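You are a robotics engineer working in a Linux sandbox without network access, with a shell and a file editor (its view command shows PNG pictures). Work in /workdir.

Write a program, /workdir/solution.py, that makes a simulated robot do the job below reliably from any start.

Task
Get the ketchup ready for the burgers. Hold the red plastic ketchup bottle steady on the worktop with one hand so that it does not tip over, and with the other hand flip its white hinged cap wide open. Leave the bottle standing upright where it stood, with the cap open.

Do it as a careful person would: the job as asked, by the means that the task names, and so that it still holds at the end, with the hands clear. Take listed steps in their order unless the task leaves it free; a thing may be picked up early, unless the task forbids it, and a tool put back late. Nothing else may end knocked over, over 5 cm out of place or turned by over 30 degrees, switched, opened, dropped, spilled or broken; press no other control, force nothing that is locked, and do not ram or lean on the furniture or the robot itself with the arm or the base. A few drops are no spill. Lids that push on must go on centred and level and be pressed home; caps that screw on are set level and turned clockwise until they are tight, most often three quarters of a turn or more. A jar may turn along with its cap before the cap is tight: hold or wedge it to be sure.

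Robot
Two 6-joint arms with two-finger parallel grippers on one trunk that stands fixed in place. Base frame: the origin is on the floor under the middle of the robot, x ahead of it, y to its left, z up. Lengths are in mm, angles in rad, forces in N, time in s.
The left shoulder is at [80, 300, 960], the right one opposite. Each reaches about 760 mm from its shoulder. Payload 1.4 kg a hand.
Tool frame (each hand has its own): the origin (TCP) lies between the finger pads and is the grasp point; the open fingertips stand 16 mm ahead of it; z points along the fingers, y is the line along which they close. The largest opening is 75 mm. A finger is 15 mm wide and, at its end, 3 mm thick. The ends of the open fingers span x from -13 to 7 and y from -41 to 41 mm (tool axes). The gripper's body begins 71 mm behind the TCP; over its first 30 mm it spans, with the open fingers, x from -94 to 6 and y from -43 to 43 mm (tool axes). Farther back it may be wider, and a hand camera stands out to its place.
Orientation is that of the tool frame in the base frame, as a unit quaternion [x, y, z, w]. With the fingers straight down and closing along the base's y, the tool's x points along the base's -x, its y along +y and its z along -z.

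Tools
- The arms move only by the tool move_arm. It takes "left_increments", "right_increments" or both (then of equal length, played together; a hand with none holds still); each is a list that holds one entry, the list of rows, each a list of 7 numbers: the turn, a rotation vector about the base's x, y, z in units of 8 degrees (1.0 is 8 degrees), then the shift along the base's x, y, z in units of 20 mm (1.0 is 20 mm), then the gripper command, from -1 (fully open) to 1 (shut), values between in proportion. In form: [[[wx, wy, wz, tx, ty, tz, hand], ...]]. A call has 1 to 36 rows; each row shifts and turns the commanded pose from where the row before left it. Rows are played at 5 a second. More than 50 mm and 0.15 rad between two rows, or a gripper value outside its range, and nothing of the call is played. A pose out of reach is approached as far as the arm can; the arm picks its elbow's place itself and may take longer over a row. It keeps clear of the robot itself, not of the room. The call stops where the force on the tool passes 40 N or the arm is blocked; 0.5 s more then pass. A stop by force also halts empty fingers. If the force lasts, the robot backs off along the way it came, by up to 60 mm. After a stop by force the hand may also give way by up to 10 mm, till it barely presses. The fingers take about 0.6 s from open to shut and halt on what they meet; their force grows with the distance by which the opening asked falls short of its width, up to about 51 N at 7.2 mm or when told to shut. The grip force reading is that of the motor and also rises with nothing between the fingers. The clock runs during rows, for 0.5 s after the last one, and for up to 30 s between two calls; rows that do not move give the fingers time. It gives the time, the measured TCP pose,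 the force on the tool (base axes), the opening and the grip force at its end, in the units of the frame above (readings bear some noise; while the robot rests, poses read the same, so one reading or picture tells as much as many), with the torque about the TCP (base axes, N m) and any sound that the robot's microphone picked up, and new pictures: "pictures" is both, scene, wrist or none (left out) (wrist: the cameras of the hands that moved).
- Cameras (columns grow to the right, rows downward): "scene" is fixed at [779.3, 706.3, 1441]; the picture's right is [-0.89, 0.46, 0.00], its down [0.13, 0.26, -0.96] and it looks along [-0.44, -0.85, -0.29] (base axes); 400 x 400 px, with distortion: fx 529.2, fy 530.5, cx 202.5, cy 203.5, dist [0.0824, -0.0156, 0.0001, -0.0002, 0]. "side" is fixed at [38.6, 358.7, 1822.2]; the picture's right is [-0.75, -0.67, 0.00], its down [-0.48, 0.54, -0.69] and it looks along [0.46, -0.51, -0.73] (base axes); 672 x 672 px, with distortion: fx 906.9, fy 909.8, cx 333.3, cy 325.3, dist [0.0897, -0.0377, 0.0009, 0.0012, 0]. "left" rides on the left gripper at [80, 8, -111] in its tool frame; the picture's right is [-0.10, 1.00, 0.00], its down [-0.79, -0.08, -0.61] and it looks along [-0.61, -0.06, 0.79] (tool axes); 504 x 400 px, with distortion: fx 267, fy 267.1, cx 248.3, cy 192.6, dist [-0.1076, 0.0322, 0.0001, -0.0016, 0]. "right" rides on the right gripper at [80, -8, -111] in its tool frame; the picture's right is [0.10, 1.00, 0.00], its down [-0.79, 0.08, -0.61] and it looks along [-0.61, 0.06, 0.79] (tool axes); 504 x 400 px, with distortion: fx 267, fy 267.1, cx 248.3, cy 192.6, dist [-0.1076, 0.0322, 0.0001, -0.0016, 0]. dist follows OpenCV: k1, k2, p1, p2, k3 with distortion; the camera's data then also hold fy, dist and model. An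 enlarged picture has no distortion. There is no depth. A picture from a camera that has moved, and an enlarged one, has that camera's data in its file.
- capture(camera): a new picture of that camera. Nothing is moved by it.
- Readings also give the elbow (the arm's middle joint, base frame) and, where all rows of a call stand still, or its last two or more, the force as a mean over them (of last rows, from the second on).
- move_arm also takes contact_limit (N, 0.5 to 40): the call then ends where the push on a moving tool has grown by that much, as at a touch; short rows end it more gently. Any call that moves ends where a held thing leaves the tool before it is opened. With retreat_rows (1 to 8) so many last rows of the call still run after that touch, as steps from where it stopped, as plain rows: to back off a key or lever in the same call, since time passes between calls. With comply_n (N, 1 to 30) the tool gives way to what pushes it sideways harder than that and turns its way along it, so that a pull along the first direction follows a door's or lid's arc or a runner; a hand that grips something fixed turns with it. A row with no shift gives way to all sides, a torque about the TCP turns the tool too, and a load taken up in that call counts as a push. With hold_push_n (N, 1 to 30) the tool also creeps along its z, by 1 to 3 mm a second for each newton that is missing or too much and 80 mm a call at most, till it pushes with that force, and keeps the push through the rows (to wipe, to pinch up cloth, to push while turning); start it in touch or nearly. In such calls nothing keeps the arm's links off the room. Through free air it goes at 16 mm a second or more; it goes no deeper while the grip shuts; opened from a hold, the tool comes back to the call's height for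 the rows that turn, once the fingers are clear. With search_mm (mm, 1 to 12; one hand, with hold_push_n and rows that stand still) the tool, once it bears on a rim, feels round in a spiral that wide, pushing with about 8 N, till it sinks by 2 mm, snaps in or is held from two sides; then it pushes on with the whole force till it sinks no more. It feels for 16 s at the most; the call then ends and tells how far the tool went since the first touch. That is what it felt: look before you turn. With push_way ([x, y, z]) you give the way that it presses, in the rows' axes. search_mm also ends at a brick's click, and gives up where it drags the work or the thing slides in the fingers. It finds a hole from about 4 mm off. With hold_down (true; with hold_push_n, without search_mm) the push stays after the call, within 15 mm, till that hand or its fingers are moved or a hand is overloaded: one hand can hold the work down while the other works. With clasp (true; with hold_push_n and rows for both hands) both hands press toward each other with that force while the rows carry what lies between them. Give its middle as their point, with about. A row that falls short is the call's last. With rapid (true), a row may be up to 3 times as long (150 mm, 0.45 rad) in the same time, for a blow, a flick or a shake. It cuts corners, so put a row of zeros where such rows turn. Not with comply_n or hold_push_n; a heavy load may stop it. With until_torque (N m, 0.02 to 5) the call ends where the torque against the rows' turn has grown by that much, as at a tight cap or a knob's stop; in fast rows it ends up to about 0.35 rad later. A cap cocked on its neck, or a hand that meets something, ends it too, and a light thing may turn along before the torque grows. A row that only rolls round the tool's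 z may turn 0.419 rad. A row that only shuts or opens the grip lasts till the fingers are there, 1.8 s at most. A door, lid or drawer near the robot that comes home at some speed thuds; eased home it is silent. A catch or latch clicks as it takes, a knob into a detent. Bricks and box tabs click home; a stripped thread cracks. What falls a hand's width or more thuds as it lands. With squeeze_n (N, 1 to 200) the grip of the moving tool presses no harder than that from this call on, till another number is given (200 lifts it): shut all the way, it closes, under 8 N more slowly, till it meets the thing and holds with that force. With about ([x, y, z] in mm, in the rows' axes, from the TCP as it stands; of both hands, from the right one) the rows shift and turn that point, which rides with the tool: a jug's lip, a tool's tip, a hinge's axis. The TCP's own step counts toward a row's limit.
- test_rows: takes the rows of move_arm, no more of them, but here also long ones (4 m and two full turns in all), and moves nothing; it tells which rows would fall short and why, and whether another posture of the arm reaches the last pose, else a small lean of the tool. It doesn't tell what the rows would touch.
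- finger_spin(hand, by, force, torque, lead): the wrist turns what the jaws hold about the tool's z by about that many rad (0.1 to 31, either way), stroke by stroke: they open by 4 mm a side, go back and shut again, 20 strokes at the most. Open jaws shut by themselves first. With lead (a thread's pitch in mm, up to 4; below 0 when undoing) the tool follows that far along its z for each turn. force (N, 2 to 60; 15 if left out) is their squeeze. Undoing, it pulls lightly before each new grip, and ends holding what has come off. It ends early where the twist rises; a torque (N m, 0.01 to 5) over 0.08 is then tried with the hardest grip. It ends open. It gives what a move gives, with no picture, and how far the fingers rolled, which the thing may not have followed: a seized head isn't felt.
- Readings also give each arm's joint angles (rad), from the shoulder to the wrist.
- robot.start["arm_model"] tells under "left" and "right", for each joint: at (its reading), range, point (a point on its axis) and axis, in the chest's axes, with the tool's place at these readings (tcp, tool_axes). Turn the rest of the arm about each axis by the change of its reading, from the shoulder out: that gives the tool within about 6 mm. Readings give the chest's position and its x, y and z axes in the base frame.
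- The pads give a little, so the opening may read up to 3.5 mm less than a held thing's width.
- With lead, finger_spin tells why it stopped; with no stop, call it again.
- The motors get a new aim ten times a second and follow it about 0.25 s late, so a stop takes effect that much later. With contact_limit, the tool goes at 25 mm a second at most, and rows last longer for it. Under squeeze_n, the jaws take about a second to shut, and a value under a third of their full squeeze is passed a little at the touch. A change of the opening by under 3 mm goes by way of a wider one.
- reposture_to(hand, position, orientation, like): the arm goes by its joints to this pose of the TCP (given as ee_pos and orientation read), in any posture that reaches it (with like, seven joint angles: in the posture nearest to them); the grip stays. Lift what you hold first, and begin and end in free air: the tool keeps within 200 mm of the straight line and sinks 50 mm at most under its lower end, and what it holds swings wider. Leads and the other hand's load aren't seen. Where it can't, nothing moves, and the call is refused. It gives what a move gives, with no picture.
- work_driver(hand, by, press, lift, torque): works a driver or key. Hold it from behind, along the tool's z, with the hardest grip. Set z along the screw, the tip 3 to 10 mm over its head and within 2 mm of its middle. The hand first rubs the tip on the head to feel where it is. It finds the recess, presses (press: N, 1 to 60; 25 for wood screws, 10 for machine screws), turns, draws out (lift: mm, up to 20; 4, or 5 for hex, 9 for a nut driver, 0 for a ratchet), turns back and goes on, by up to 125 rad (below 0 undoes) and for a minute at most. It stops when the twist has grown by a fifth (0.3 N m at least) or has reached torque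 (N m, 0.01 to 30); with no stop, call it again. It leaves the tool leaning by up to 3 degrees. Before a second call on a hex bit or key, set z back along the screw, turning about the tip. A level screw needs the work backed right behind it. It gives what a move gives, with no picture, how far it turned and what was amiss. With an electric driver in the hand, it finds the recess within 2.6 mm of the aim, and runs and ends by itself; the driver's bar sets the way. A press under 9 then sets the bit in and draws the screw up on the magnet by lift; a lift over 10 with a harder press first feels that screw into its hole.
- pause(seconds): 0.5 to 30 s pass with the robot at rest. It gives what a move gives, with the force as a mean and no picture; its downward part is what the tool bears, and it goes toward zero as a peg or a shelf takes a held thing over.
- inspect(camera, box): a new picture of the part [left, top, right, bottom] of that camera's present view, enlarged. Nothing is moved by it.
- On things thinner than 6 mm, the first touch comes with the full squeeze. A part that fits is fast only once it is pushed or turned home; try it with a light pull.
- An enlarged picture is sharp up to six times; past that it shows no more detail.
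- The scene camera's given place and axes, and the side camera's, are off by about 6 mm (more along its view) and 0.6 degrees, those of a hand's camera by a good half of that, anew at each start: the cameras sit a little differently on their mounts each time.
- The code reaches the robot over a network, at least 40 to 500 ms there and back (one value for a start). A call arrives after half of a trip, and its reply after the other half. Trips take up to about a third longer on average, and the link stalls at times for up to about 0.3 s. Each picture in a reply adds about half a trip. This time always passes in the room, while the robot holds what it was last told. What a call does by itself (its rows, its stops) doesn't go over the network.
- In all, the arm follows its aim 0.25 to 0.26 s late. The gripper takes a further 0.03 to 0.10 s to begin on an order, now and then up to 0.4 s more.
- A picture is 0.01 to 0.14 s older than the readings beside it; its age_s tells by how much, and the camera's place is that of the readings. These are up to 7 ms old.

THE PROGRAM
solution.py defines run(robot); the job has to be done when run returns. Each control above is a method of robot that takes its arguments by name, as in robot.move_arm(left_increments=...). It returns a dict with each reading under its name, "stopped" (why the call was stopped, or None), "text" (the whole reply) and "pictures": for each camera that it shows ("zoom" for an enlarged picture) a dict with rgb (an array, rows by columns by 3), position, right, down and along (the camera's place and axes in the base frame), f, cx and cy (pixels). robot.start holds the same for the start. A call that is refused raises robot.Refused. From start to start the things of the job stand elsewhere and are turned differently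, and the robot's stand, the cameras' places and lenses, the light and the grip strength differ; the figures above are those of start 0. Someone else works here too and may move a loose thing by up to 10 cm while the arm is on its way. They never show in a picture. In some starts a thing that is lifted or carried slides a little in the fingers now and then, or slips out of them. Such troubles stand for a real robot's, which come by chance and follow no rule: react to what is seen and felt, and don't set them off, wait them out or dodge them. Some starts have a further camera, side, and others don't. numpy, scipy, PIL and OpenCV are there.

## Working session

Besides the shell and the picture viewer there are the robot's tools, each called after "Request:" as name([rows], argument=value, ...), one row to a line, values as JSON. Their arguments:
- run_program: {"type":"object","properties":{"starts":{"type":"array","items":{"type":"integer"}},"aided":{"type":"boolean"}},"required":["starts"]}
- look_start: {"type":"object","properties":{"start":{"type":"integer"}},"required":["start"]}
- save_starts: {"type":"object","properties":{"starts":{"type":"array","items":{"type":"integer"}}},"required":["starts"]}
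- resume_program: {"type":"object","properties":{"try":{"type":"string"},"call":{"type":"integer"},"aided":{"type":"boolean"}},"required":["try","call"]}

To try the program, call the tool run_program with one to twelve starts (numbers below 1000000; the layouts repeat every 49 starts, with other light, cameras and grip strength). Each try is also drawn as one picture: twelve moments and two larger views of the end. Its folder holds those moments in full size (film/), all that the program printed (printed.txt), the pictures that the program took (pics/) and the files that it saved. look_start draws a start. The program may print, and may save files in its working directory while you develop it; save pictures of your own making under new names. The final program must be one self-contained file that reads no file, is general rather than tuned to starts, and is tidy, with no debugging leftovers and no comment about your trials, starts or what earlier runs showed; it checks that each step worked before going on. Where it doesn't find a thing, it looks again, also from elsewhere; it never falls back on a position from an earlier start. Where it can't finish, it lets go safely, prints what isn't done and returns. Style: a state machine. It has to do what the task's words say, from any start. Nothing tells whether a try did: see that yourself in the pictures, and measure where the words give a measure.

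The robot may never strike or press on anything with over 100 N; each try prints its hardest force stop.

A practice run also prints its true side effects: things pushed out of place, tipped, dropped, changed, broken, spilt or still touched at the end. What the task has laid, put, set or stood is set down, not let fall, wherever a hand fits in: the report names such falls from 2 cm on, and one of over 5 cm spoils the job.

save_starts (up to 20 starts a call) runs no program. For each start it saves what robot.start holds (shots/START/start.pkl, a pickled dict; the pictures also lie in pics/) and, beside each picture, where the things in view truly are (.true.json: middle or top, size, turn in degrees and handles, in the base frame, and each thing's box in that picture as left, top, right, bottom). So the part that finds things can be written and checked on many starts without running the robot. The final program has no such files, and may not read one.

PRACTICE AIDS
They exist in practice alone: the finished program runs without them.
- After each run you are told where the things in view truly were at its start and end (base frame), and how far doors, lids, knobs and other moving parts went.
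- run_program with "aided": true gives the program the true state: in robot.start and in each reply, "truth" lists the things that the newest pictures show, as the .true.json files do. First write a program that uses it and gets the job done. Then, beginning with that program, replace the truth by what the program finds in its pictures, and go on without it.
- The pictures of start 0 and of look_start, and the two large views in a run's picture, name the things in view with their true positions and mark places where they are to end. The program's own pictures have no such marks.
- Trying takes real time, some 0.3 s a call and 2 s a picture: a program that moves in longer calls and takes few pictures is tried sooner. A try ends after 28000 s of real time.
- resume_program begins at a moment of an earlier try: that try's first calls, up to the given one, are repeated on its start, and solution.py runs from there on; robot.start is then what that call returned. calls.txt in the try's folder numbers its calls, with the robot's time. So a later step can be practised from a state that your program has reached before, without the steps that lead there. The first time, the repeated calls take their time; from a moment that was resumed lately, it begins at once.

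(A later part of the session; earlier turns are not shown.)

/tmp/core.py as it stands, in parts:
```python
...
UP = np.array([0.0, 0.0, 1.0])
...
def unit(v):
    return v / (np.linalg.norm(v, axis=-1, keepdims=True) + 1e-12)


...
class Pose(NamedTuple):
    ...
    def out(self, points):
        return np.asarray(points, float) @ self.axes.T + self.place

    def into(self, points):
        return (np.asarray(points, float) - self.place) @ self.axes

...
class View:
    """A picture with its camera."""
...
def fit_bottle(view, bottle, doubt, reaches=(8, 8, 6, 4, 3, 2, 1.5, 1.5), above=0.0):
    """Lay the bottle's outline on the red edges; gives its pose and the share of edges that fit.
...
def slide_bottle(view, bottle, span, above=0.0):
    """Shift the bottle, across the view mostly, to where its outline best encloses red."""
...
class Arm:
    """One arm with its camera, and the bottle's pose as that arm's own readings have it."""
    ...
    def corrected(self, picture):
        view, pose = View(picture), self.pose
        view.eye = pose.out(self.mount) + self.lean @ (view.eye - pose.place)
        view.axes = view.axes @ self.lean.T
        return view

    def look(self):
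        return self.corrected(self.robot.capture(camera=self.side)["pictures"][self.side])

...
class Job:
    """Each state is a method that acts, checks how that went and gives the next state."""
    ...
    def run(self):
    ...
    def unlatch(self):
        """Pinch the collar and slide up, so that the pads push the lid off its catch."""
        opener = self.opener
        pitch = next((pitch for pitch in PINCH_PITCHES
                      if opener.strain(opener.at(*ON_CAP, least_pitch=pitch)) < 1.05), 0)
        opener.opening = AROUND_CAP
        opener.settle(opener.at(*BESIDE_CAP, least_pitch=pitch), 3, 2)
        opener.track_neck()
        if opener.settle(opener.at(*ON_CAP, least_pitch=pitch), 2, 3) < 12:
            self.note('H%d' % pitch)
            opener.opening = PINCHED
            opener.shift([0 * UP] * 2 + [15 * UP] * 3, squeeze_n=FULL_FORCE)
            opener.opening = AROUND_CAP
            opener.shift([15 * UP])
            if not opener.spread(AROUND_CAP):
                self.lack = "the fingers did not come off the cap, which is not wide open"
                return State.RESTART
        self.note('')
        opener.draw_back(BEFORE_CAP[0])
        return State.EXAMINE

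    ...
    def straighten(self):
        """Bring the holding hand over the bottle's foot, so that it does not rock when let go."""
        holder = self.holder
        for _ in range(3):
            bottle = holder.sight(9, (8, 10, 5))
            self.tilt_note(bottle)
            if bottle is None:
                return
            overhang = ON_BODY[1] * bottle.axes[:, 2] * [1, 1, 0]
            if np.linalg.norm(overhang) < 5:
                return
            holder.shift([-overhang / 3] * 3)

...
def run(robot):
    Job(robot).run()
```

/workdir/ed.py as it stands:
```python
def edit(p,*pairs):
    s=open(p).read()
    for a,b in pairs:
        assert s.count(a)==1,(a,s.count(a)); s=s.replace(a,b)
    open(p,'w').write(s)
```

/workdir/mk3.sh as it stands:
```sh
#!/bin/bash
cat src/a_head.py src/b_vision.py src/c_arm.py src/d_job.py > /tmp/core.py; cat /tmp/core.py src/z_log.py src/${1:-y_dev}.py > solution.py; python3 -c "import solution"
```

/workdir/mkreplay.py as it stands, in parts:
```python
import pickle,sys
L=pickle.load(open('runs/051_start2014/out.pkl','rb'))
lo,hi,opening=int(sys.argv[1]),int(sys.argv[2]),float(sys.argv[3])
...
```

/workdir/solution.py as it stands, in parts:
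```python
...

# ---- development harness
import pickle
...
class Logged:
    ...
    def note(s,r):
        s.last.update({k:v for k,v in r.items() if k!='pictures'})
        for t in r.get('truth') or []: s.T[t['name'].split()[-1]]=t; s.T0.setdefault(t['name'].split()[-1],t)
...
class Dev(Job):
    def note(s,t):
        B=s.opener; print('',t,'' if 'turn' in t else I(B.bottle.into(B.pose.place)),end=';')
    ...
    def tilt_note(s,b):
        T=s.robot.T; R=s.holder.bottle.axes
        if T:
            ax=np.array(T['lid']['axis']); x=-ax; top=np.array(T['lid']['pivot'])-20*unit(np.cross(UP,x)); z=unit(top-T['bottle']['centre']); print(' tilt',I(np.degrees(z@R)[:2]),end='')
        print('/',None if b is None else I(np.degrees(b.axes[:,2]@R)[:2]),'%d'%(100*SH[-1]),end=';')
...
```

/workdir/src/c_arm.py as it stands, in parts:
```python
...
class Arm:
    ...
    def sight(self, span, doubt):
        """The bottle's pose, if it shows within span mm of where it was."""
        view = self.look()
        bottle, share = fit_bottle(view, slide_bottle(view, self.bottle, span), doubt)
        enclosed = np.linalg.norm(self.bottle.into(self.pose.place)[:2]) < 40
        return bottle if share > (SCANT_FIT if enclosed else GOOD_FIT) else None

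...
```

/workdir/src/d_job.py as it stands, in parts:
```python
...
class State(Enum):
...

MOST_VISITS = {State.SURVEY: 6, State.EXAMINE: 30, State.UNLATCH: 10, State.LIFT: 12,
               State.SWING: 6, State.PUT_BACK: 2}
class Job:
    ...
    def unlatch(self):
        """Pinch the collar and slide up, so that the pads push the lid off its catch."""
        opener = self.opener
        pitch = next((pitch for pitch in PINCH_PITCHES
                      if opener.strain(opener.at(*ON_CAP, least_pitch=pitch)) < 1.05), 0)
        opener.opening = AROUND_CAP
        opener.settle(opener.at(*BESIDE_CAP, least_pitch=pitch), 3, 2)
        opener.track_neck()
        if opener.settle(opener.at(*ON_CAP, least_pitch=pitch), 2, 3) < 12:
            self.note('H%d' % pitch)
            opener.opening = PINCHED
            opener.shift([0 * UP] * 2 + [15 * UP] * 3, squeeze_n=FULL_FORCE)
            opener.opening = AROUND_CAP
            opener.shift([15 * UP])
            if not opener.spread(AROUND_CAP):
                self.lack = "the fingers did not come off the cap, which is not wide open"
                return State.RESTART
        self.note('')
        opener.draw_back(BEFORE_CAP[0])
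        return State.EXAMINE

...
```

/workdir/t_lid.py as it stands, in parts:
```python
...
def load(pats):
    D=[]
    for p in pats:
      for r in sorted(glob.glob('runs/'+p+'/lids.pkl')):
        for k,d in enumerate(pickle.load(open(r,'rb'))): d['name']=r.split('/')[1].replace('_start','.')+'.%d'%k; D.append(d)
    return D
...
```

Request:
run_program(starts=[2017,2015,2014,3048,3050,3055,3058,3059,3067,3085], aided=true)

```text
start 2017: the program ran to its end; ended at 94 s after 83 calls; force stops 0; side effects: none; picture: runs/054_start2017/film.png
truly, at the start (base frame, mm): tomato ketchup bottle middle [527.0, 145.0, 1008.0], turned 120.0 degrees; tomato ketchup bottle flip lid middle [527.0, 145.0, 1110.0], turned to -0.0 degrees (shut 0.0, open 150.0); kitchen roll middle [478.0, -367.0, 1025.0], turned -60.0 degrees; dish brush middle [450.0, -575.0, 930.0], turned -78.0 degrees; serving platter middle [732.0, 275.0, 920.0], turned -90.0 degrees; bun top middle [731.0, 332.0, 931.0]; bun top middle [731.0, 219.0, 931.0]
truly, at the end (base frame, mm): tomato ketchup bottle middle [528.0, 149.0, 1010.0]; tomato ketchup bottle flip lid middle [493.0, 131.0, 1113.0], turned to 150.0 degrees (shut 0.0, open 150.0); kitchen roll middle [478.0, -367.0, 1025.0], turned -60.0 degrees
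truly, parts that move: tomato ketchup bottle flip lid turns from 0 (shut) to 150 (open) degrees: -0 at the start, -0 to 150 on the way, 150 at the end
left -15 -110 10: 84 97 96 95 80 54 turn -12/-15 ;
LID 0/3 fit 89 [10,-1,116] 23N  H15 [-5,5,174];  [-5,7,174];
LID 105/105 fit 74 [10,1,116] 21N tip [3,48,212] [10,1,115]
LID 150/150 fit 83 [10,2,115] 20N  turn 11/12 ; tilt [0,0]/ [1,0] 43; 88 away [2,1,1] [1,4,2];
LID 150/147 fit 90 [90,-2,181] 0N Done: the bottle stands in place, its cap about 147 degrees open.

start 2015: the program ran to its end; ended at 199 s after 168 calls; force stops 0; side effects: none; picture: runs/054_start2015/film.png
truly, at the start (base frame, mm): tomato ketchup bottle middle [516.0, 191.0, 1008.0], turned 144.0 degrees; tomato ketchup bottle flip lid middle [516.0, 191.0, 1110.0], turned to -0.0 degrees (shut 0.0, open 150.0); kitchen roll middle [478.0, -367.0, 1025.0], turned -60.0 degrees; serving platter middle [732.0, 275.0, 920.0], turned -90.0 degrees; bun top middle [731.0, 332.0, 931.0]; bun top middle [731.0, 219.0, 931.0]
truly, at the end (base frame, mm): tomato ketchup bottle middle [514.0, 196.0, 1010.0]; tomato ketchup bottle flip lid middle [489.0, 166.0, 1113.0], turned to 150.0 degrees (shut 0.0, open 150.0); kitchen roll middle [478.0, -367.0, 1025.0], turned -60.0 degrees
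truly, parts that move: tomato ketchup bottle flip lid turns from 0 (shut) to 150 (open) degrees: -0 at the start, -0 to 150 on the way, 150 at the end
left -40 -110 0: 66 100 96 93 76 57 turn -37/-40 ;
LID 0/0 fit 100 [10,-2,117] 21N   [-6,4,166];
LID -0/3 fit 97 [11,-6,117] 20N  up [3,31,234];
LID 0/3 fit 85 [10,-2,117] 20N  H5 [-2,0,181];  [-3,4,193];
LID -0/3 fit 89 [9,-3,117] 20N  up [3,28,234];
LID 0/6 fit 66 [9,-1,117] 20N  H5 [-3,0,180];  [-3,4,206];
LID 1/9 fit 100 [9,-1,117] 20N  up [5,29,229];
LID 1/3 fit 83 [9,0,117] 19N  H5 [-2,1,176];  [-2,3,196];
LID 83/81 fit 97 [8,0,118] 15N tip [4,48,214] [9,2,119]
LID 150/150 fit 91 [9,2,119] 16N  turn 37/37 ; tilt [1,-1]/ [1,-1] 49; 83 away [2,3,-1] [-2,5,2];
LID 150/150 fit 92 [87,-1,188] 0N Done: the bottle stands in place, its cap about 150 degrees open.

start 2014: the program ran to its end; ended at 122 s after 82 calls; force stops 1, the hardest at 40 N; side effects: none; picture: runs/054_start2014/film.png
truly, at the start (base frame, mm): tomato ketchup bottle middle [492.0, 102.0, 1008.0], turned 9.0 degrees; tomato ketchup bottle flip lid middle [492.0, 102.0, 1110.0], turned to -0.0 degrees (shut 0.0, open 150.0); kitchen roll middle [428.0, -417.0, 1025.0], turned -60.0 degrees; dish brush middle [400.0, -625.0, 930.0], turned -78.0 degrees; washing-up liquid middle [410.0, -800.0, 979.0], turned -90.0 degrees; bun top middle [681.0, 282.0, 931.0]; serving platter middle [682.0, 225.0, 920.0], turned -90.0 degrees; bun top middle [681.0, 169.0, 931.0]; tongs middle [618.0, 566.0, 925.0], turned 92.0 degrees
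truly, at the end (base frame, mm): tomato ketchup bottle middle [492.0, 103.0, 1010.0]; tomato ketchup bottle flip lid middle [485.0, 142.0, 1113.0], turned to 150.0 degrees (shut 0.0, open 150.0); kitchen roll middle [428.0, -417.0, 1025.0], turned -60.0 degrees; bun top middle [681.0, 169.0, 931.0]
truly, parts that move: tomato ketchup bottle flip lid turns from 0 (shut) to 150 (open) degrees: -0 at the start, -0 to 150 on the way, 150 at the end; washing-up liquid pump slides from 0 (shut) to 13 (open) mm: -0 at the start, -0 to -0 on the way, -0 at the end
left -70 50 0: 87 84 93 91 79 52 turn -72/-70 ;
LID -0/3 fit 59 [-8,-6,116] 21N  H20 [4,-1,179]; F!   [10,0,195];
LID 62/66 fit 60 [-8,-4,117] 18N tip [-2,50,214] [-8,-4,117]
LID 150/153 fit 93 [-8,-2,118] 18N  turn 72/72 ; tilt [2,-1]/ [0,-1] 51; 79 away [6,1,-3] [0,1,2];
LID 150/150 fit 85 [-91,-5,184] 0N Done: the bottle stands in place, its cap about 150 degrees open.

start 3048: the program ran to its end; ended at 116 s after 109 calls; force stops 0; side effects: none; picture: runs/054_start3048/film.png
truly, at the start (base frame, mm): tomato ketchup bottle middle [443.0, -111.0, 1008.0], turned -156.0 degrees; tomato ketchup bottle flip lid middle [443.0, -111.0, 1110.0], turned to -0.0 degrees (shut 0.0, open 150.0); kitchen roll middle [428.0, -417.0, 1025.0], turned -60.0 degrees; dish brush middle [400.0, -625.0, 930.0], turned -78.0 degrees; bun top middle [681.0, 282.0, 931.0]; serving platter middle [682.0, 225.0, 920.0], turned -90.0 degrees; washing-up liquid middle [410.0, -800.0, 979.0], turned -90.0 degrees; washing-up liquid pump middle [420.0, -800.0, 1079.0], slid to -0.0 (shut 0.0, open 13.0); bun top middle [681.0, 169.0, 931.0]; sponge middle [550.0, -680.0, 926.0]; tongs middle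 [618.0, 566.0, 925.0], turned 92.0 degrees; tap lever middle [654.0, -595.0, 965.0], turned to -0.0 degrees (shut 0.0, open 50.0)
truly, at the end (base frame, mm): tomato ketchup bottle middle [442.0, -115.0, 1010.0]; tomato ketchup bottle flip lid middle [458.0, -152.0, 1113.0], turned to 150.0 degrees (shut 0.0, open 150.0); kitchen roll middle [428.0, -417.0, 1025.0], turned -60.0 degrees
truly, parts that move: tomato ketchup bottle flip lid turns from 0 (shut) to 150 (open) degrees: -0 at the start, -0 to 150 on the way, 150 at the end; washing-up liquid pump slides from 0 (shut) to 13 (open) mm: -0 at the start, -0 to -0 on the way, -0 at the end; tap lever turns from 0 (shut) to 50 (open) degrees: -0 at the start, -0 to -0 on the way, -0 at the end
right 40 -60 0: 69 94 84 90 80 56 turn 43/40 ;
LID -0/3 fit 71 [6,-6,116] 21N  H20 [-3,-1,180];  [-2,-4,238];
LID 1/3 fit 82 [5,-7,115] 23N  up [-27,11,205];
LID 1/0 fit 94 [7,-6,115] 22N  H20 [-4,0,176];  [-3,3,228];
LID 54/54 fit 69 [12,4,114] 18N tip [3,48,213] [11,4,114]
LID 150/153 fit 71 [11,2,114] 18N  turn -43/-43 ; tilt [0,-1]/ [1,-2] 55; 81 away [7,0,-1] [-1,-4,2];
LID 150/150 fit 90 [88,-2,182] 0N Done: the bottle stands in place, its cap about 150 degrees open.

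start 3050: the program ran to its end; ended at 138 s after 124 calls; force stops 0; side effects: none; picture: runs/054_start3050/film.png
truly, at the start (base frame, mm): tomato ketchup bottle middle [588.0, -122.0, 1008.0], turned -164.0 degrees; tomato ketchup bottle flip lid middle [588.0, -122.0, 1110.0], turned to -0.0 degrees (shut 0.0, open 150.0); kitchen roll middle [478.0, -467.0, 1025.0], turned -60.0 degrees; tongs middle [668.0, 516.0, 925.0], turned 92.0 degrees; dish brush middle [450.0, -675.0, 930.0], turned -78.0 degrees; bun top middle [731.0, 232.0, 931.0]; serving platter middle [732.0, 175.0, 920.0], turned -90.0 degrees
truly, at the end (base frame, mm): tomato ketchup bottle middle [594.0, -129.0, 1010.0]; tomato ketchup bottle flip lid middle [599.0, -168.0, 1113.0], turned to 150.0 degrees (shut 0.0, open 150.0); kitchen roll middle [478.0, -467.0, 1025.0], turned -60.0 degrees
truly, parts that move: tomato ketchup bottle flip lid turns from 0 (shut) to 150 (open) degrees: -0 at the start, -0 to 150 on the way, 150 at the end
right 60 -30 0: 94 88 90 90 73 47 turn 61/60 ;
LID 0/3 fit 66 [7,-6,116] 21N  H15 [-1,-2,179];  [1,-3,230];
LID -0/3 fit 60 [6,-3,117] 20N  up [-38,0,231];
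LID -0/3 fit 55 [6,-1,117] 20N  H15 [-2,-3,181];  [-4,-3,234];
LID 1/3 fit 75 [6,-5,116] 21N  up [-39,-4,223];
LID 42/39 fit 100 [7,0,117] 21N tip [2,49,210] [7,0,115]
LID 150/153 fit 83 [7,0,115] 18N  turn -63/-61 ; tilt [1,0]/ [0,1] 40; 79 away [5,-6,0] [6,-7,2];
LID 150/147 fit 82 [93,-2,177] 0N Done: the bottle stands in place, its cap about 147 degrees open.

start 3055: the program ran to its end; ended at 100 s after 96 calls; force stops 0; side effects: none; picture: runs/054_start3055/film.png
truly, at the start (base frame, mm): tomato ketchup bottle middle [537.0, 65.0, 1008.0], turned -47.0 degrees; tomato ketchup bottle flip lid middle [537.0, 65.0, 1110.0], turned to -0.0 degrees (shut 0.0, open 150.0); kitchen roll middle [478.0, -467.0, 1025.0], turned -60.0 degrees; tongs middle [668.0, 516.0, 925.0], turned 92.0 degrees; dish brush middle [450.0, -675.0, 930.0], turned -78.0 degrees; bun top middle [731.0, 232.0, 931.0]; serving platter middle [732.0, 175.0, 920.0], turned -90.0 degrees
truly, at the end (base frame, mm): tomato ketchup bottle middle [542.0, 65.0, 1010.0]; tomato ketchup bottle flip lid middle [570.0, 93.0, 1113.0], turned to 150.0 degrees (shut 0.0, open 150.0); kitchen roll middle [478.0, -467.0, 1025.0], turned -60.0 degrees
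truly, parts that move: tomato ketchup bottle flip lid turns from 0 (shut) to 150 (open) degrees: -0 at the start, -0 to 150 on the way, 150 at the end
left -30 50 0: 63 87 90 87 69 46 turn -30/-30 ;
LID -0/3 fit 83 [-7,-6,117] 20N  H20 [2,-2,177];  [4,3,259];
LID 1/3 fit 88 [-5,-5,117] 21N  up [33,6,211];
LID 40/39 fit 83 [-7,-4,118] 21N tip [-1,49,211] [-9,-1,117]
LID 150/150 fit 62 [-9,-1,117] 17N  turn 30/30 ; tilt [-1,-1]/ [0,0] 46; 85 away [8,-3,-3] [5,0,2];
LID 150/150 fit 85 [-94,2,179] 0N Done: the bottle stands in place, its cap about 150 degrees open.

start 3058: the program ran to its end; ended at 165 s after 139 calls; force stops 0; side effects: none; picture: runs/054_start3058/film.png
truly, at the start (base frame, mm): tomato ketchup bottle middle [639.0, 53.0, 1005.0], turned -135.0 degrees; tomato ketchup bottle flip lid middle [638.0, 53.0, 1108.0], turned to -0.0 degrees (shut 0.0, open 150.0); kitchen roll middle [428.0, -367.0, 1025.0], turned -60.0 degrees; dish brush middle [400.0, -575.0, 930.0], turned -78.0 degrees; washing-up liquid middle [410.0, -750.0, 979.0], turned -90.0 degrees; washing-up liquid pump middle [420.0, -750.0, 1079.0], slid to -0.0 (shut 0.0, open 13.0); sponge middle [550.0, -630.0, 926.0]; serving platter middle [682.0, 275.0, 920.0], turned -90.0 degrees; bun top middle [681.0, 219.0, 931.0]; tap lever middle [654.0, -545.0, 965.0], turned to -0.0 degrees (shut 0.0, open 50.0); tongs middle [618.0, 616.0, 925.0], turned 92.0 degrees
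truly, at the end (base frame, mm): tomato ketchup bottle middle [641.0, 46.0, 1007.0]; tomato ketchup bottle flip lid middle [668.0, 17.0, 1111.0], turned to 150.0 degrees (shut 0.0, open 150.0); kitchen roll middle [428.0, -367.0, 1025.0], turned -60.0 degrees; bun top middle [681.0, 219.0, 931.0]
truly, parts that move: tomato ketchup bottle flip lid turns from 0 (shut) to 150 (open) degrees: -0 at the start, -0 to 150 on the way, 150 at the end; washing-up liquid pump slides from 0 (shut) to 13 (open) mm: -0 at the start, -0 to -0 on the way, -0 at the end; tap lever turns from 0 (shut) to 50 (open) degrees: -0 at the start, -0 to -0 on the way, -0 at the end
right 30 -30 0: 62 95 86 92 81 60 turn 32/30 ;
LID -0/0 fit 45 [5,-6,116] 22N  H20 [-2,-2,179];  [2,-3,241];
LID 1/3 fit 82 [6,-3,116] 21N  up [-38,-5,232];
LID 52/42 fit 61 [15,10,117] 16N tip [2,48,215] [15,10,118]
LID 150/75 fit 68 [12,5,118] 16N tip [2,48,218] [11,5,118]
LID 150/147 fit 77 [11,3,118] 16N  turn -33/-32 ; tilt [3,-5]/ [4,-4] 48; tilt [1,-5]/ [4,-3] 45; tilt [-1,-3]/ [3,-2] 44; 84 away [24,5,-3] [20,3,2]; 75 57 tilt [1,-2]/ [0,0] 47; 87 away [6,-5,-2] [2,-7,2];
LID 150/150 fit 84 [92,3,180] 0N Done: the bottle stands in place, its cap about 150 degrees open.

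start 3059: the program ran to its end; ended at 109 s after 95 calls; force stops 1, the hardest at 40 N; side effects: none; picture: runs/054_start3059/film.png
truly, at the start (base frame, mm): tomato ketchup bottle middle [535.0, 56.0, 1008.0], turned -49.0 degrees; tomato ketchup bottle flip lid middle [535.0, 56.0, 1110.0], turned to -0.0 degrees (shut 0.0, open 150.0); kitchen roll middle [528.0, -467.0, 1025.0], turned -60.0 degrees
truly, at the end (base frame, mm): tomato ketchup bottle middle [534.0, 59.0, 1010.0]; tomato ketchup bottle flip lid middle [560.0, 89.0, 1113.0], turned to 150.0 degrees (shut 0.0, open 150.0); kitchen roll middle [528.0, -467.0, 1025.0], turned -60.0 degrees
truly, parts that move: tomato ketchup bottle flip lid turns from 0 (shut) to 150 (open) degrees: -0 at the start, -0 to 150 on the way, 150 at the end
left -25 50 0: 64 93 93 84 67 25 turn -26/-25 ;
LID -0/3 fit 55 [-6,-3,117] 22N  H20 [2,-2,178]; F!   [-4,-5,201];
LID 22/21 fit 66 [-6,-3,117] 21N  up [34,10,233];
LID 41/39 fit 72 [-7,-2,117] 22N tip [-2,48,209] [-8,-1,116]
LID 150/153 fit 64 [-8,-1,116] 19N  turn 26/26 ; tilt [-1,-1]/ [3,1] 51; tilt [-1,-1]/ [-1,0] 30; 75 away [0,1,0] [-1,3,2];
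LID 150/150 fit 88 [-94,-1,182] 0N Done: the bottle stands in place, its cap about 150 degrees open.

start 3067: the program ran to its end; ended at 149 s after 109 calls; force stops 1, the hardest at 40 N; side effects: none; picture: runs/054_start3067/film.png
truly, at the start (base frame, mm): tomato ketchup bottle middle [472.0, -105.0, 1008.0], turned 159.0 degrees; tomato ketchup bottle flip lid middle [472.0, -105.0, 1110.0], turned to -0.0 degrees (shut 0.0, open 150.0); kitchen roll middle [478.0, -467.0, 1025.0], turned -60.0 degrees; tongs middle [668.0, 516.0, 925.0], turned 92.0 degrees; dish brush middle [450.0, -675.0, 930.0], turned -78.0 degrees; bun top middle [731.0, 232.0, 931.0]; serving platter middle [732.0, 175.0, 920.0], turned -90.0 degrees
truly, at the end (base frame, mm): tomato ketchup bottle middle [466.0, -108.0, 1010.0]; tomato ketchup bottle flip lid middle [448.0, -142.0, 1113.0], turned to 150.0 degrees (shut 0.0, open 150.0); kitchen roll middle [478.0, -467.0, 1025.0], turned -60.0 degrees
truly, parts that move: tomato ketchup bottle flip lid turns from 0 (shut) to 150 (open) degrees: -0 at the start, -0 to 150 on the way, 150 at the end
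right 70 -40 0: 100 92 95 91 56 14RESTART
right 70 -40 0: 100 92 97 90 55 40 turn 72/70 ;
LID -0/3 fit 71 [7,-9,118] 20N  H20 [-2,-3,180]; F!   [5,1,218];
LID 38/36 fit 90 [8,1,119] 20N tip [1,50,215] [8,2,118]
LID 150/150 fit 80 [8,1,118] 18N  turn -71/-72 ; tilt [0,-1]/ [-7,-1] 31; tilt [1,-1]/ [-2,0] 44; 78 away [-3,-1,2] [-6,-3,2];
LID 150/147 fit 80 [95,-2,184] 0N Done: the bottle stands in place, its cap about 147 degrees open.

start 3085: the program ran to its end; ended at 101 s after 99 calls; force stops 1, the hardest at 40 N; side effects: none; picture: runs/054_start3085/film.png
truly, at the start (base frame, mm): tomato ketchup bottle middle [627.0, -54.0, 1008.0], turned -126.0 degrees; tomato ketchup bottle flip lid middle [627.0, -54.0, 1110.0], turned to -0.0 degrees (shut 0.0, open 150.0); kitchen roll middle [528.0, -417.0, 1025.0], turned -60.0 degrees; dish brush middle [500.0, -625.0, 930.0], turned -78.0 degrees
truly, at the end (base frame, mm): tomato ketchup bottle middle [631.0, -60.0, 1010.0]; tomato ketchup bottle flip lid middle [660.0, -86.0, 1113.0], turned to 150.0 degrees (shut 0.0, open 150.0); kitchen roll middle [528.0, -417.0, 1025.0], turned -60.0 degrees
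truly, parts that move: tomato ketchup bottle flip lid turns from 0 (shut) to 150 (open) degrees: -0 at the start, -0 to 150 on the way, 150 at the end
right 35 -30 0: 76 85 90 83 69 52 turn 36/35 ;
LID -0/0 fit 43 [6,-6,117] 21N  H20 [-1,-3,179]; F!   [14,2,204];
LID 22/21 fit 93 [6,-1,117] 21N  up [-40,0,277];
LID 56/60 fit 95 [8,1,116] 18N tip [1,50,213] [8,1,116]
LID 150/150 fit 92 [8,1,116] 18N  turn -37/-36 ; tilt [1,0]/ [1,2] 46; tilt [0,-1]/ [0,2] 40; 77 away [6,-2,-1] [4,-6,2];
LID 150/150 fit 92 [93,1,180] 0N Done: the bottle stands in place, its cap about 150 degrees open.
```

```bash
cd /workdir; ls runs/054_start3067/pics/*_right.png | head -14 | tr '\n' ' '; python3 - <<'E'
import cv2,glob,numpy as np
fs=sorted(glob.glob('runs/054_start3067/pics/*_right.png')); g=sorted(glob.glob('runs/054_start3059/pics/*_left.png'))
cv2.imwrite('pics/a.png',np.hstack([cv2.imread(f)[::-1,::-1] for f in (fs[5],fs[10],g[5])]))
E
```

```text
runs/054_start3067/pics/000_right.png runs/054_start3067/pics/012_right.png runs/054_start3067/pics/021_right.png runs/054_start3067/pics/024_right.png runs/054_start3067/pics/026_right.png runs/054_start3067/pics/031_right.png runs/054_start3067/pics/045_right.png runs/054_start3067/pics/055_right.png runs/054_start3067/pics/058_right.png runs/054_start3067/pics/060_right.png runs/054_start3067/pics/065_right.png runs/054_start3067/pics/114_right.png runs/054_start3067/pics/116_right.png runs/054_start3067/pics/125_right.png 
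```

View /workdir/pics/a.png

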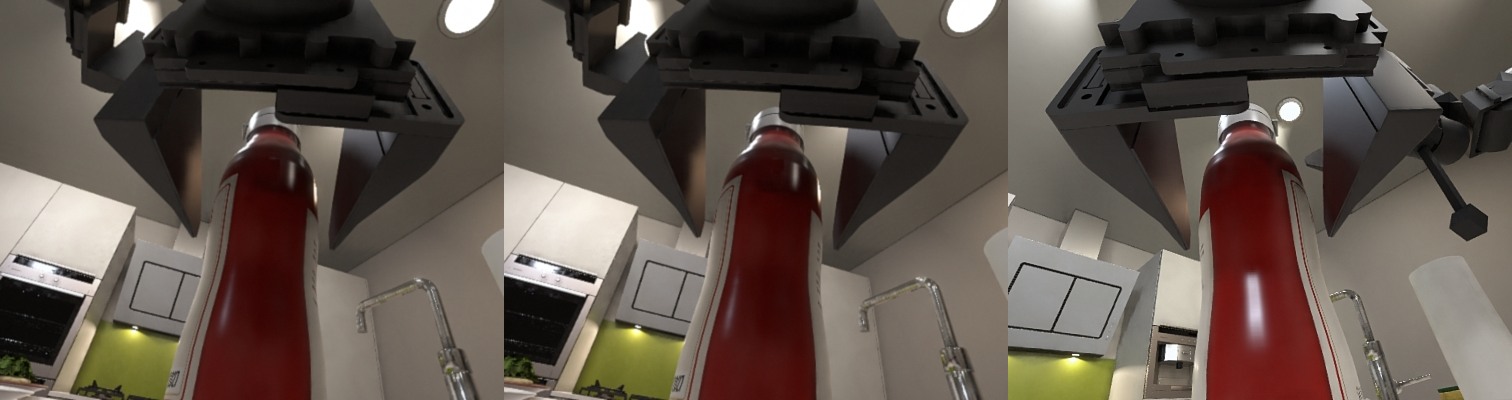

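```bash
cd /workdir; cat > mksight.py <<'E'
import sys,glob,pickle,types,io,contextlib,numpy as np
from multiprocessing import Pool
def one(d):
    m=types.ModuleType('m'); sys.modules['m']=m; exec(open(d+'/solution.py').read().split('# ---- development harness')[0].replace('self.note(','(lambda *a:0)(').replace('self.tilt_note(','(lambda *a:0)('),m.__dict__)
    L=pickle.load(open(d+'/out.pkl','rb')); out=[]
    class Rb:
        start=L[0][2]; i=0
        class Refused(Exception): pass
        def __getattr__(s,n):
            def f(**kw):
                Rb.i+=1; assert L[Rb.i][0]==n; return L[Rb.i][2]
            return f
    sight=m.Arm.sight
    def spy(s,span,doubt):
        b=s.bottle; r=sight(s,span,doubt); v=s.corrected(L[Rb.i][2]['pictures'][s.side])
        out.append(dict(name=d.split('/')[1].replace('_start','.')+'.%d'%Rb.i,span=span,doubt=doubt,bottle=tuple(b),hand=tuple(s.pose),width=s.width,truth=L[Rb.i][2].get('truth'),view=dict(rgb=v.rgb,position=v.eye,right=v.axes[0],down=v.axes[1],along=v.axes[2],f=v.focal[0],fy=v.focal[1],cx=v.centre[0],cy=v.centre[1],dist=v.dist)))
        return r
    m.Arm.sight=spy
    try:
        with contextlib.redirect_stdout(io.StringIO()): m.Job(Rb()).run()
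    except (AssertionError,IndexError,KeyError): pass
    return out
with Pool() as p: R=sum(p.map(one,sorted(sum((glob.glob('runs/'+x) for x in sys.argv[1:]),[]))),[])
pickle.dump(R,open('/tmp/sight.pkl','wb')); print(len(R))
E
time python3 mksight.py '047*' '049*' '051*' '054*'
cat > t_sight.py <<'E'
import sys,pickle; sys.path.insert(0,'/tmp')
from core import *
np.set_printoptions(suppress=True,precision=1,linewidth=200)
D=[d for d in pickle.load(open('/tmp/sight.pkl','rb')) if d['span']==9 and d['width']>70]; print(len(D))
def ev(tag,f):
    R=[]
    for d in D:
        v=View(d['view']); b=Pose(*d['bottle']); n,s=f(v,b,d['doubt'])
        R.append(np.r_[100*s,b.into(n.out(117*UP))-117*UP,Rotation.from_matrix(b.axes.T@n.axes).as_rotvec(degrees=True)])
    R=np.array(R); print(tag,'low',np.sort(R[:,0])[:6],'mean',R.mean(0),'sd',R.std(0)[1:],'max',np.abs(R).max(0)[1:]); return R
ev('now  ',lambda v,b,d:fit_bottle(v,slide_bottle(v,b,9),d))
ev('plain',lambda v,b,d:fit_bottle(v,b,d))
ev('small',lambda v,b,d:fit_bottle(v,b,d,(4,3,2,1.5,1.5)))
ev('best ',lambda v,b,d:max((fit_bottle(v,g,d) for g in (b,slide_bottle(v,b,9))),key=lambda t:t[1]))
ev('loose',lambda v,b,d:fit_bottle(v,slide_bottle(v,b,9),2*d))
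E
python3 t_sight.py
```

```text
multiprocessing.pool.RemoteTraceback: 
"""
Traceback (most recent call last):
  File "/workdir/mksight.py", line 20, in one
    with contextlib.redirect_stdout(io.StringIO()): m.Job(Rb()).run()
                                                    ~~~~~~~~~~~~~~~^^
  File "<string>", line 617, in run
  File "<string>", line 731, in examine
AttributeError: 'Job' object has no attribute 'measure'
"""

The above exception was the direct cause of the following exception:

Traceback (most recent call last):
  File "/workdir/mksight.py", line 23, in <module>
    with Pool() as p: R=sum(p.map(one,sorted(sum((glob.glob('runs/'+x) for x in sys.argv[1:]),[]))),[])
                            ~~~~~^^^^^^^^^^^^^^^^^^^^^^^^^^^^^^^^^^^^^^^^^^^^^^^^^^^^^^^^^^^^^^^^^^
AttributeError: 'Job' object has no attribute 'measure'

real	1m12.509s
user	2m10.374s
sys	0m1.710s
Traceback (most recent call last):
  File "/workdir/t_sight.py", line 4, in <module>
    D=[d for d in pickle.load(open('/tmp/sight.pkl','rb')) if d['span']==9 and d['width']>70]; print(len(D))
                              ~~~~^^^^^^^^^^^^^^^^^^^^^^^
FileNotFoundError: [Errno 2] No such file or directory: '/tmp/sight.pkl'
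```

```bash
cd /workdir; sed -i 's/(AssertionError,IndexError,KeyError)/(AssertionError,IndexError,KeyError,AttributeError)/' mksight.py; python3 mksight.py '047*' '049*' '051*' '054*' 2>&1 | tail -2; python3 t_sight.py
```

```text
291
40
now   low [14.4 25.3 30.2 36.9 38.3 39.1] mean [49.7 -0.1  1.2 -0.2  0.1  0.1  0. ] sd [3.2 2.2 2.5 0.2 0.2 0.2] max [8.8 6.2 7.9 0.6 0.5 0.6]
plain low [37.5 40.8 42.3 42.8 43.4 43.7] mean [51.6  0.3  1.3  0.8  0.1  0.1  0. ] sd [2.5 1.5 0.8 0.2 0.2 0.2] max [4.1 3.9 2.4 0.6 0.5 0.5]
small low [28.8 30.5 34.4 35.4 37.5 38.2] mean [49.5  0.4  1.1  0.3  0.1  0.1  0. ] sd [2.1 1.5 1.1 0.2 0.2 0.2] max [3.6 3.9 2.5 0.5 0.6 0.5]
best  low [40.7 40.8 42.3 42.8 43.4 44. ] mean [52.3  0.4  1.3  0.6  0.1  0.1  0. ] sd [2.6 1.6 1.3 0.2 0.2 0.2] max [5.  3.9 3.8 0.6 0.5 0.6]
loose low [25.3 29.5 39.7 41.1 41.9 44.4] mean [51.8  0.1  1.2 -0.5  0.1  0.2 -0. ] sd [3.5 2.1 2.2 0.5 0.5 0.4] max [9.  6.2 6.1 1.4 1.2 1. ]
```

```bash
cd /workdir; cat > t_sight2.py <<'E'
import sys,pickle; sys.path.insert(0,'/tmp')
from core import *
np.set_printoptions(suppress=True,precision=1,linewidth=200)
A=pickle.load(open('/tmp/sight.pkl','rb'))
for tag,D in (('40',[d for d in A if d['span']==40]),('20',[d for d in A if d['span']==20]),('held',[d for d in A if d['width']<70])):
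    R=[]
    for d in D:
        v=View(d['view']); b=Pose(*d['bottle']); row=[]
        T={t['name'].split()[-1]:t for t in d['truth'] or []}; z=np.full(3,np.nan)
        if 'lid' in T and 'bottle' in T:
            x=-np.array(T['lid']['axis']); z=np.degrees(unit(np.array(T['lid']['pivot'])-20*unit(np.cross(UP,x))-T['bottle']['centre'])@b.axes)
        for g in (b,slide_bottle(v,b,d['span'])):
            n,s=fit_bottle(v,g,d['doubt']); row.append(np.r_[100*s,b.into(n.out(117*UP))-117*UP,(np.degrees(n.axes[:,2]@b.axes)-z)[:2]])
        R.append(row)
    R=np.array(R); pick=R[np.arange(len(R)),(R[:,1,0]>R[:,0,0]+5).astype(int)]
    for k,Q in (('plain',R[:,0]),('slid ',R[:,1]),('pick ',pick)): print(tag,len(Q),k,'low',np.sort(Q[:,0])[:6],'mean',np.nanmean(Q,0),'sd',np.nanstd(Q,0)[1:])
E
python3 t_sight2.py
```

```text
40 172 plain low [ 7.1  7.9 10.1 21.2 21.6 36.4] mean [85.4 -0.2 -0.1  2.4  0.2 -0.1] sd [5.2 5.7 3.8 1.5 1.1]
40 172 slid  low [59.8 59.9 61.9 62.9 63.5 63.7] mean [88.5 -0.  -0.   2.9  0.1 -0.1] sd [5.7 6.1 4.1 1.6 1.1]
40 172 pick  low [59.8 59.9 61.3 61.9 62.4 64.1] mean [88.6  0.  -0.   2.8  0.1 -0.1] sd [5.5 6.  4.1 1.5 1.1]
20 43 plain low [57.2 57.8 59.7 60.1 62.7 67.1] mean [74.5  0.   1.6  2.  -0.2 -0.1] sd [1.3 2.5 1.1 0.4 0.3]
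20 43 slid  low [54.7 55.2 56.4 57.  61.8 65.1] mean [73.5 -0.2  1.7  2.6 -0.1 -0.2] sd [1.2 2.6 1.1 0.3 0.4]
20 43 pick  low [57.2 57.8 59.7 60.1 62.7 67.1] mean [74.5  0.   1.6  2.  -0.2 -0.1] sd [1.3 2.5 1.1 0.4 0.3]
held 36 plain low [12.6 16.1 18.4 26.5 29.5 37.8] mean [44.1  0.3  1.  -0.7 -0.6  0.7] sd [2.8 2.5 1.7 3.5 1.4]
held 36 slid  low [18.4 25.5 27.7 30.1 31.8 38.8] mean [44.7  0.6  1.3 -0.9 -0.5  0.8] sd [4.9 3.4 3.2 4.2 1.3]
held 36 pick  low [18.4 25.5 26.5 29.5 40.4 40.8] mean [45.7  0.1  1.3 -0.8 -0.4  0.6] sd [4.1 3.  2.1 3.9 1.3]
```

```bash
cd /workdir; python3 - <<'E'
from ed import edit
edit('src/c_arm.py',
('''        bottle, share = fit_bottle(view, slide_bottle(view, self.bottle, span), doubt)
''','''        stayed = fit_bottle(view, self.bottle, doubt)
        moved = fit_bottle(view, slide_bottle(view, self.bottle, span), doubt)
        bottle, share = moved if moved[1] > stayed[1] + 0.05 else stayed
'''))
edit('src/d_job.py',("< 1.05), 0)","< 0.85), 0)"),
("State.EXAMINE: 30, State.UNLATCH: 10, State.LIFT: 12","State.EXAMINE: 40, State.UNLATCH: 14, State.LIFT: 16"))
E
./mk3.sh y_dev; python3 -c "print([49*82+k for k in (0,2,3,5,6,7,8,13,22,27,31,41)])"
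```

```text
[4018, 4020, 4021, 4023, 4024, 4025, 4026, 4031, 4040, 4045, 4049, 4059]
```

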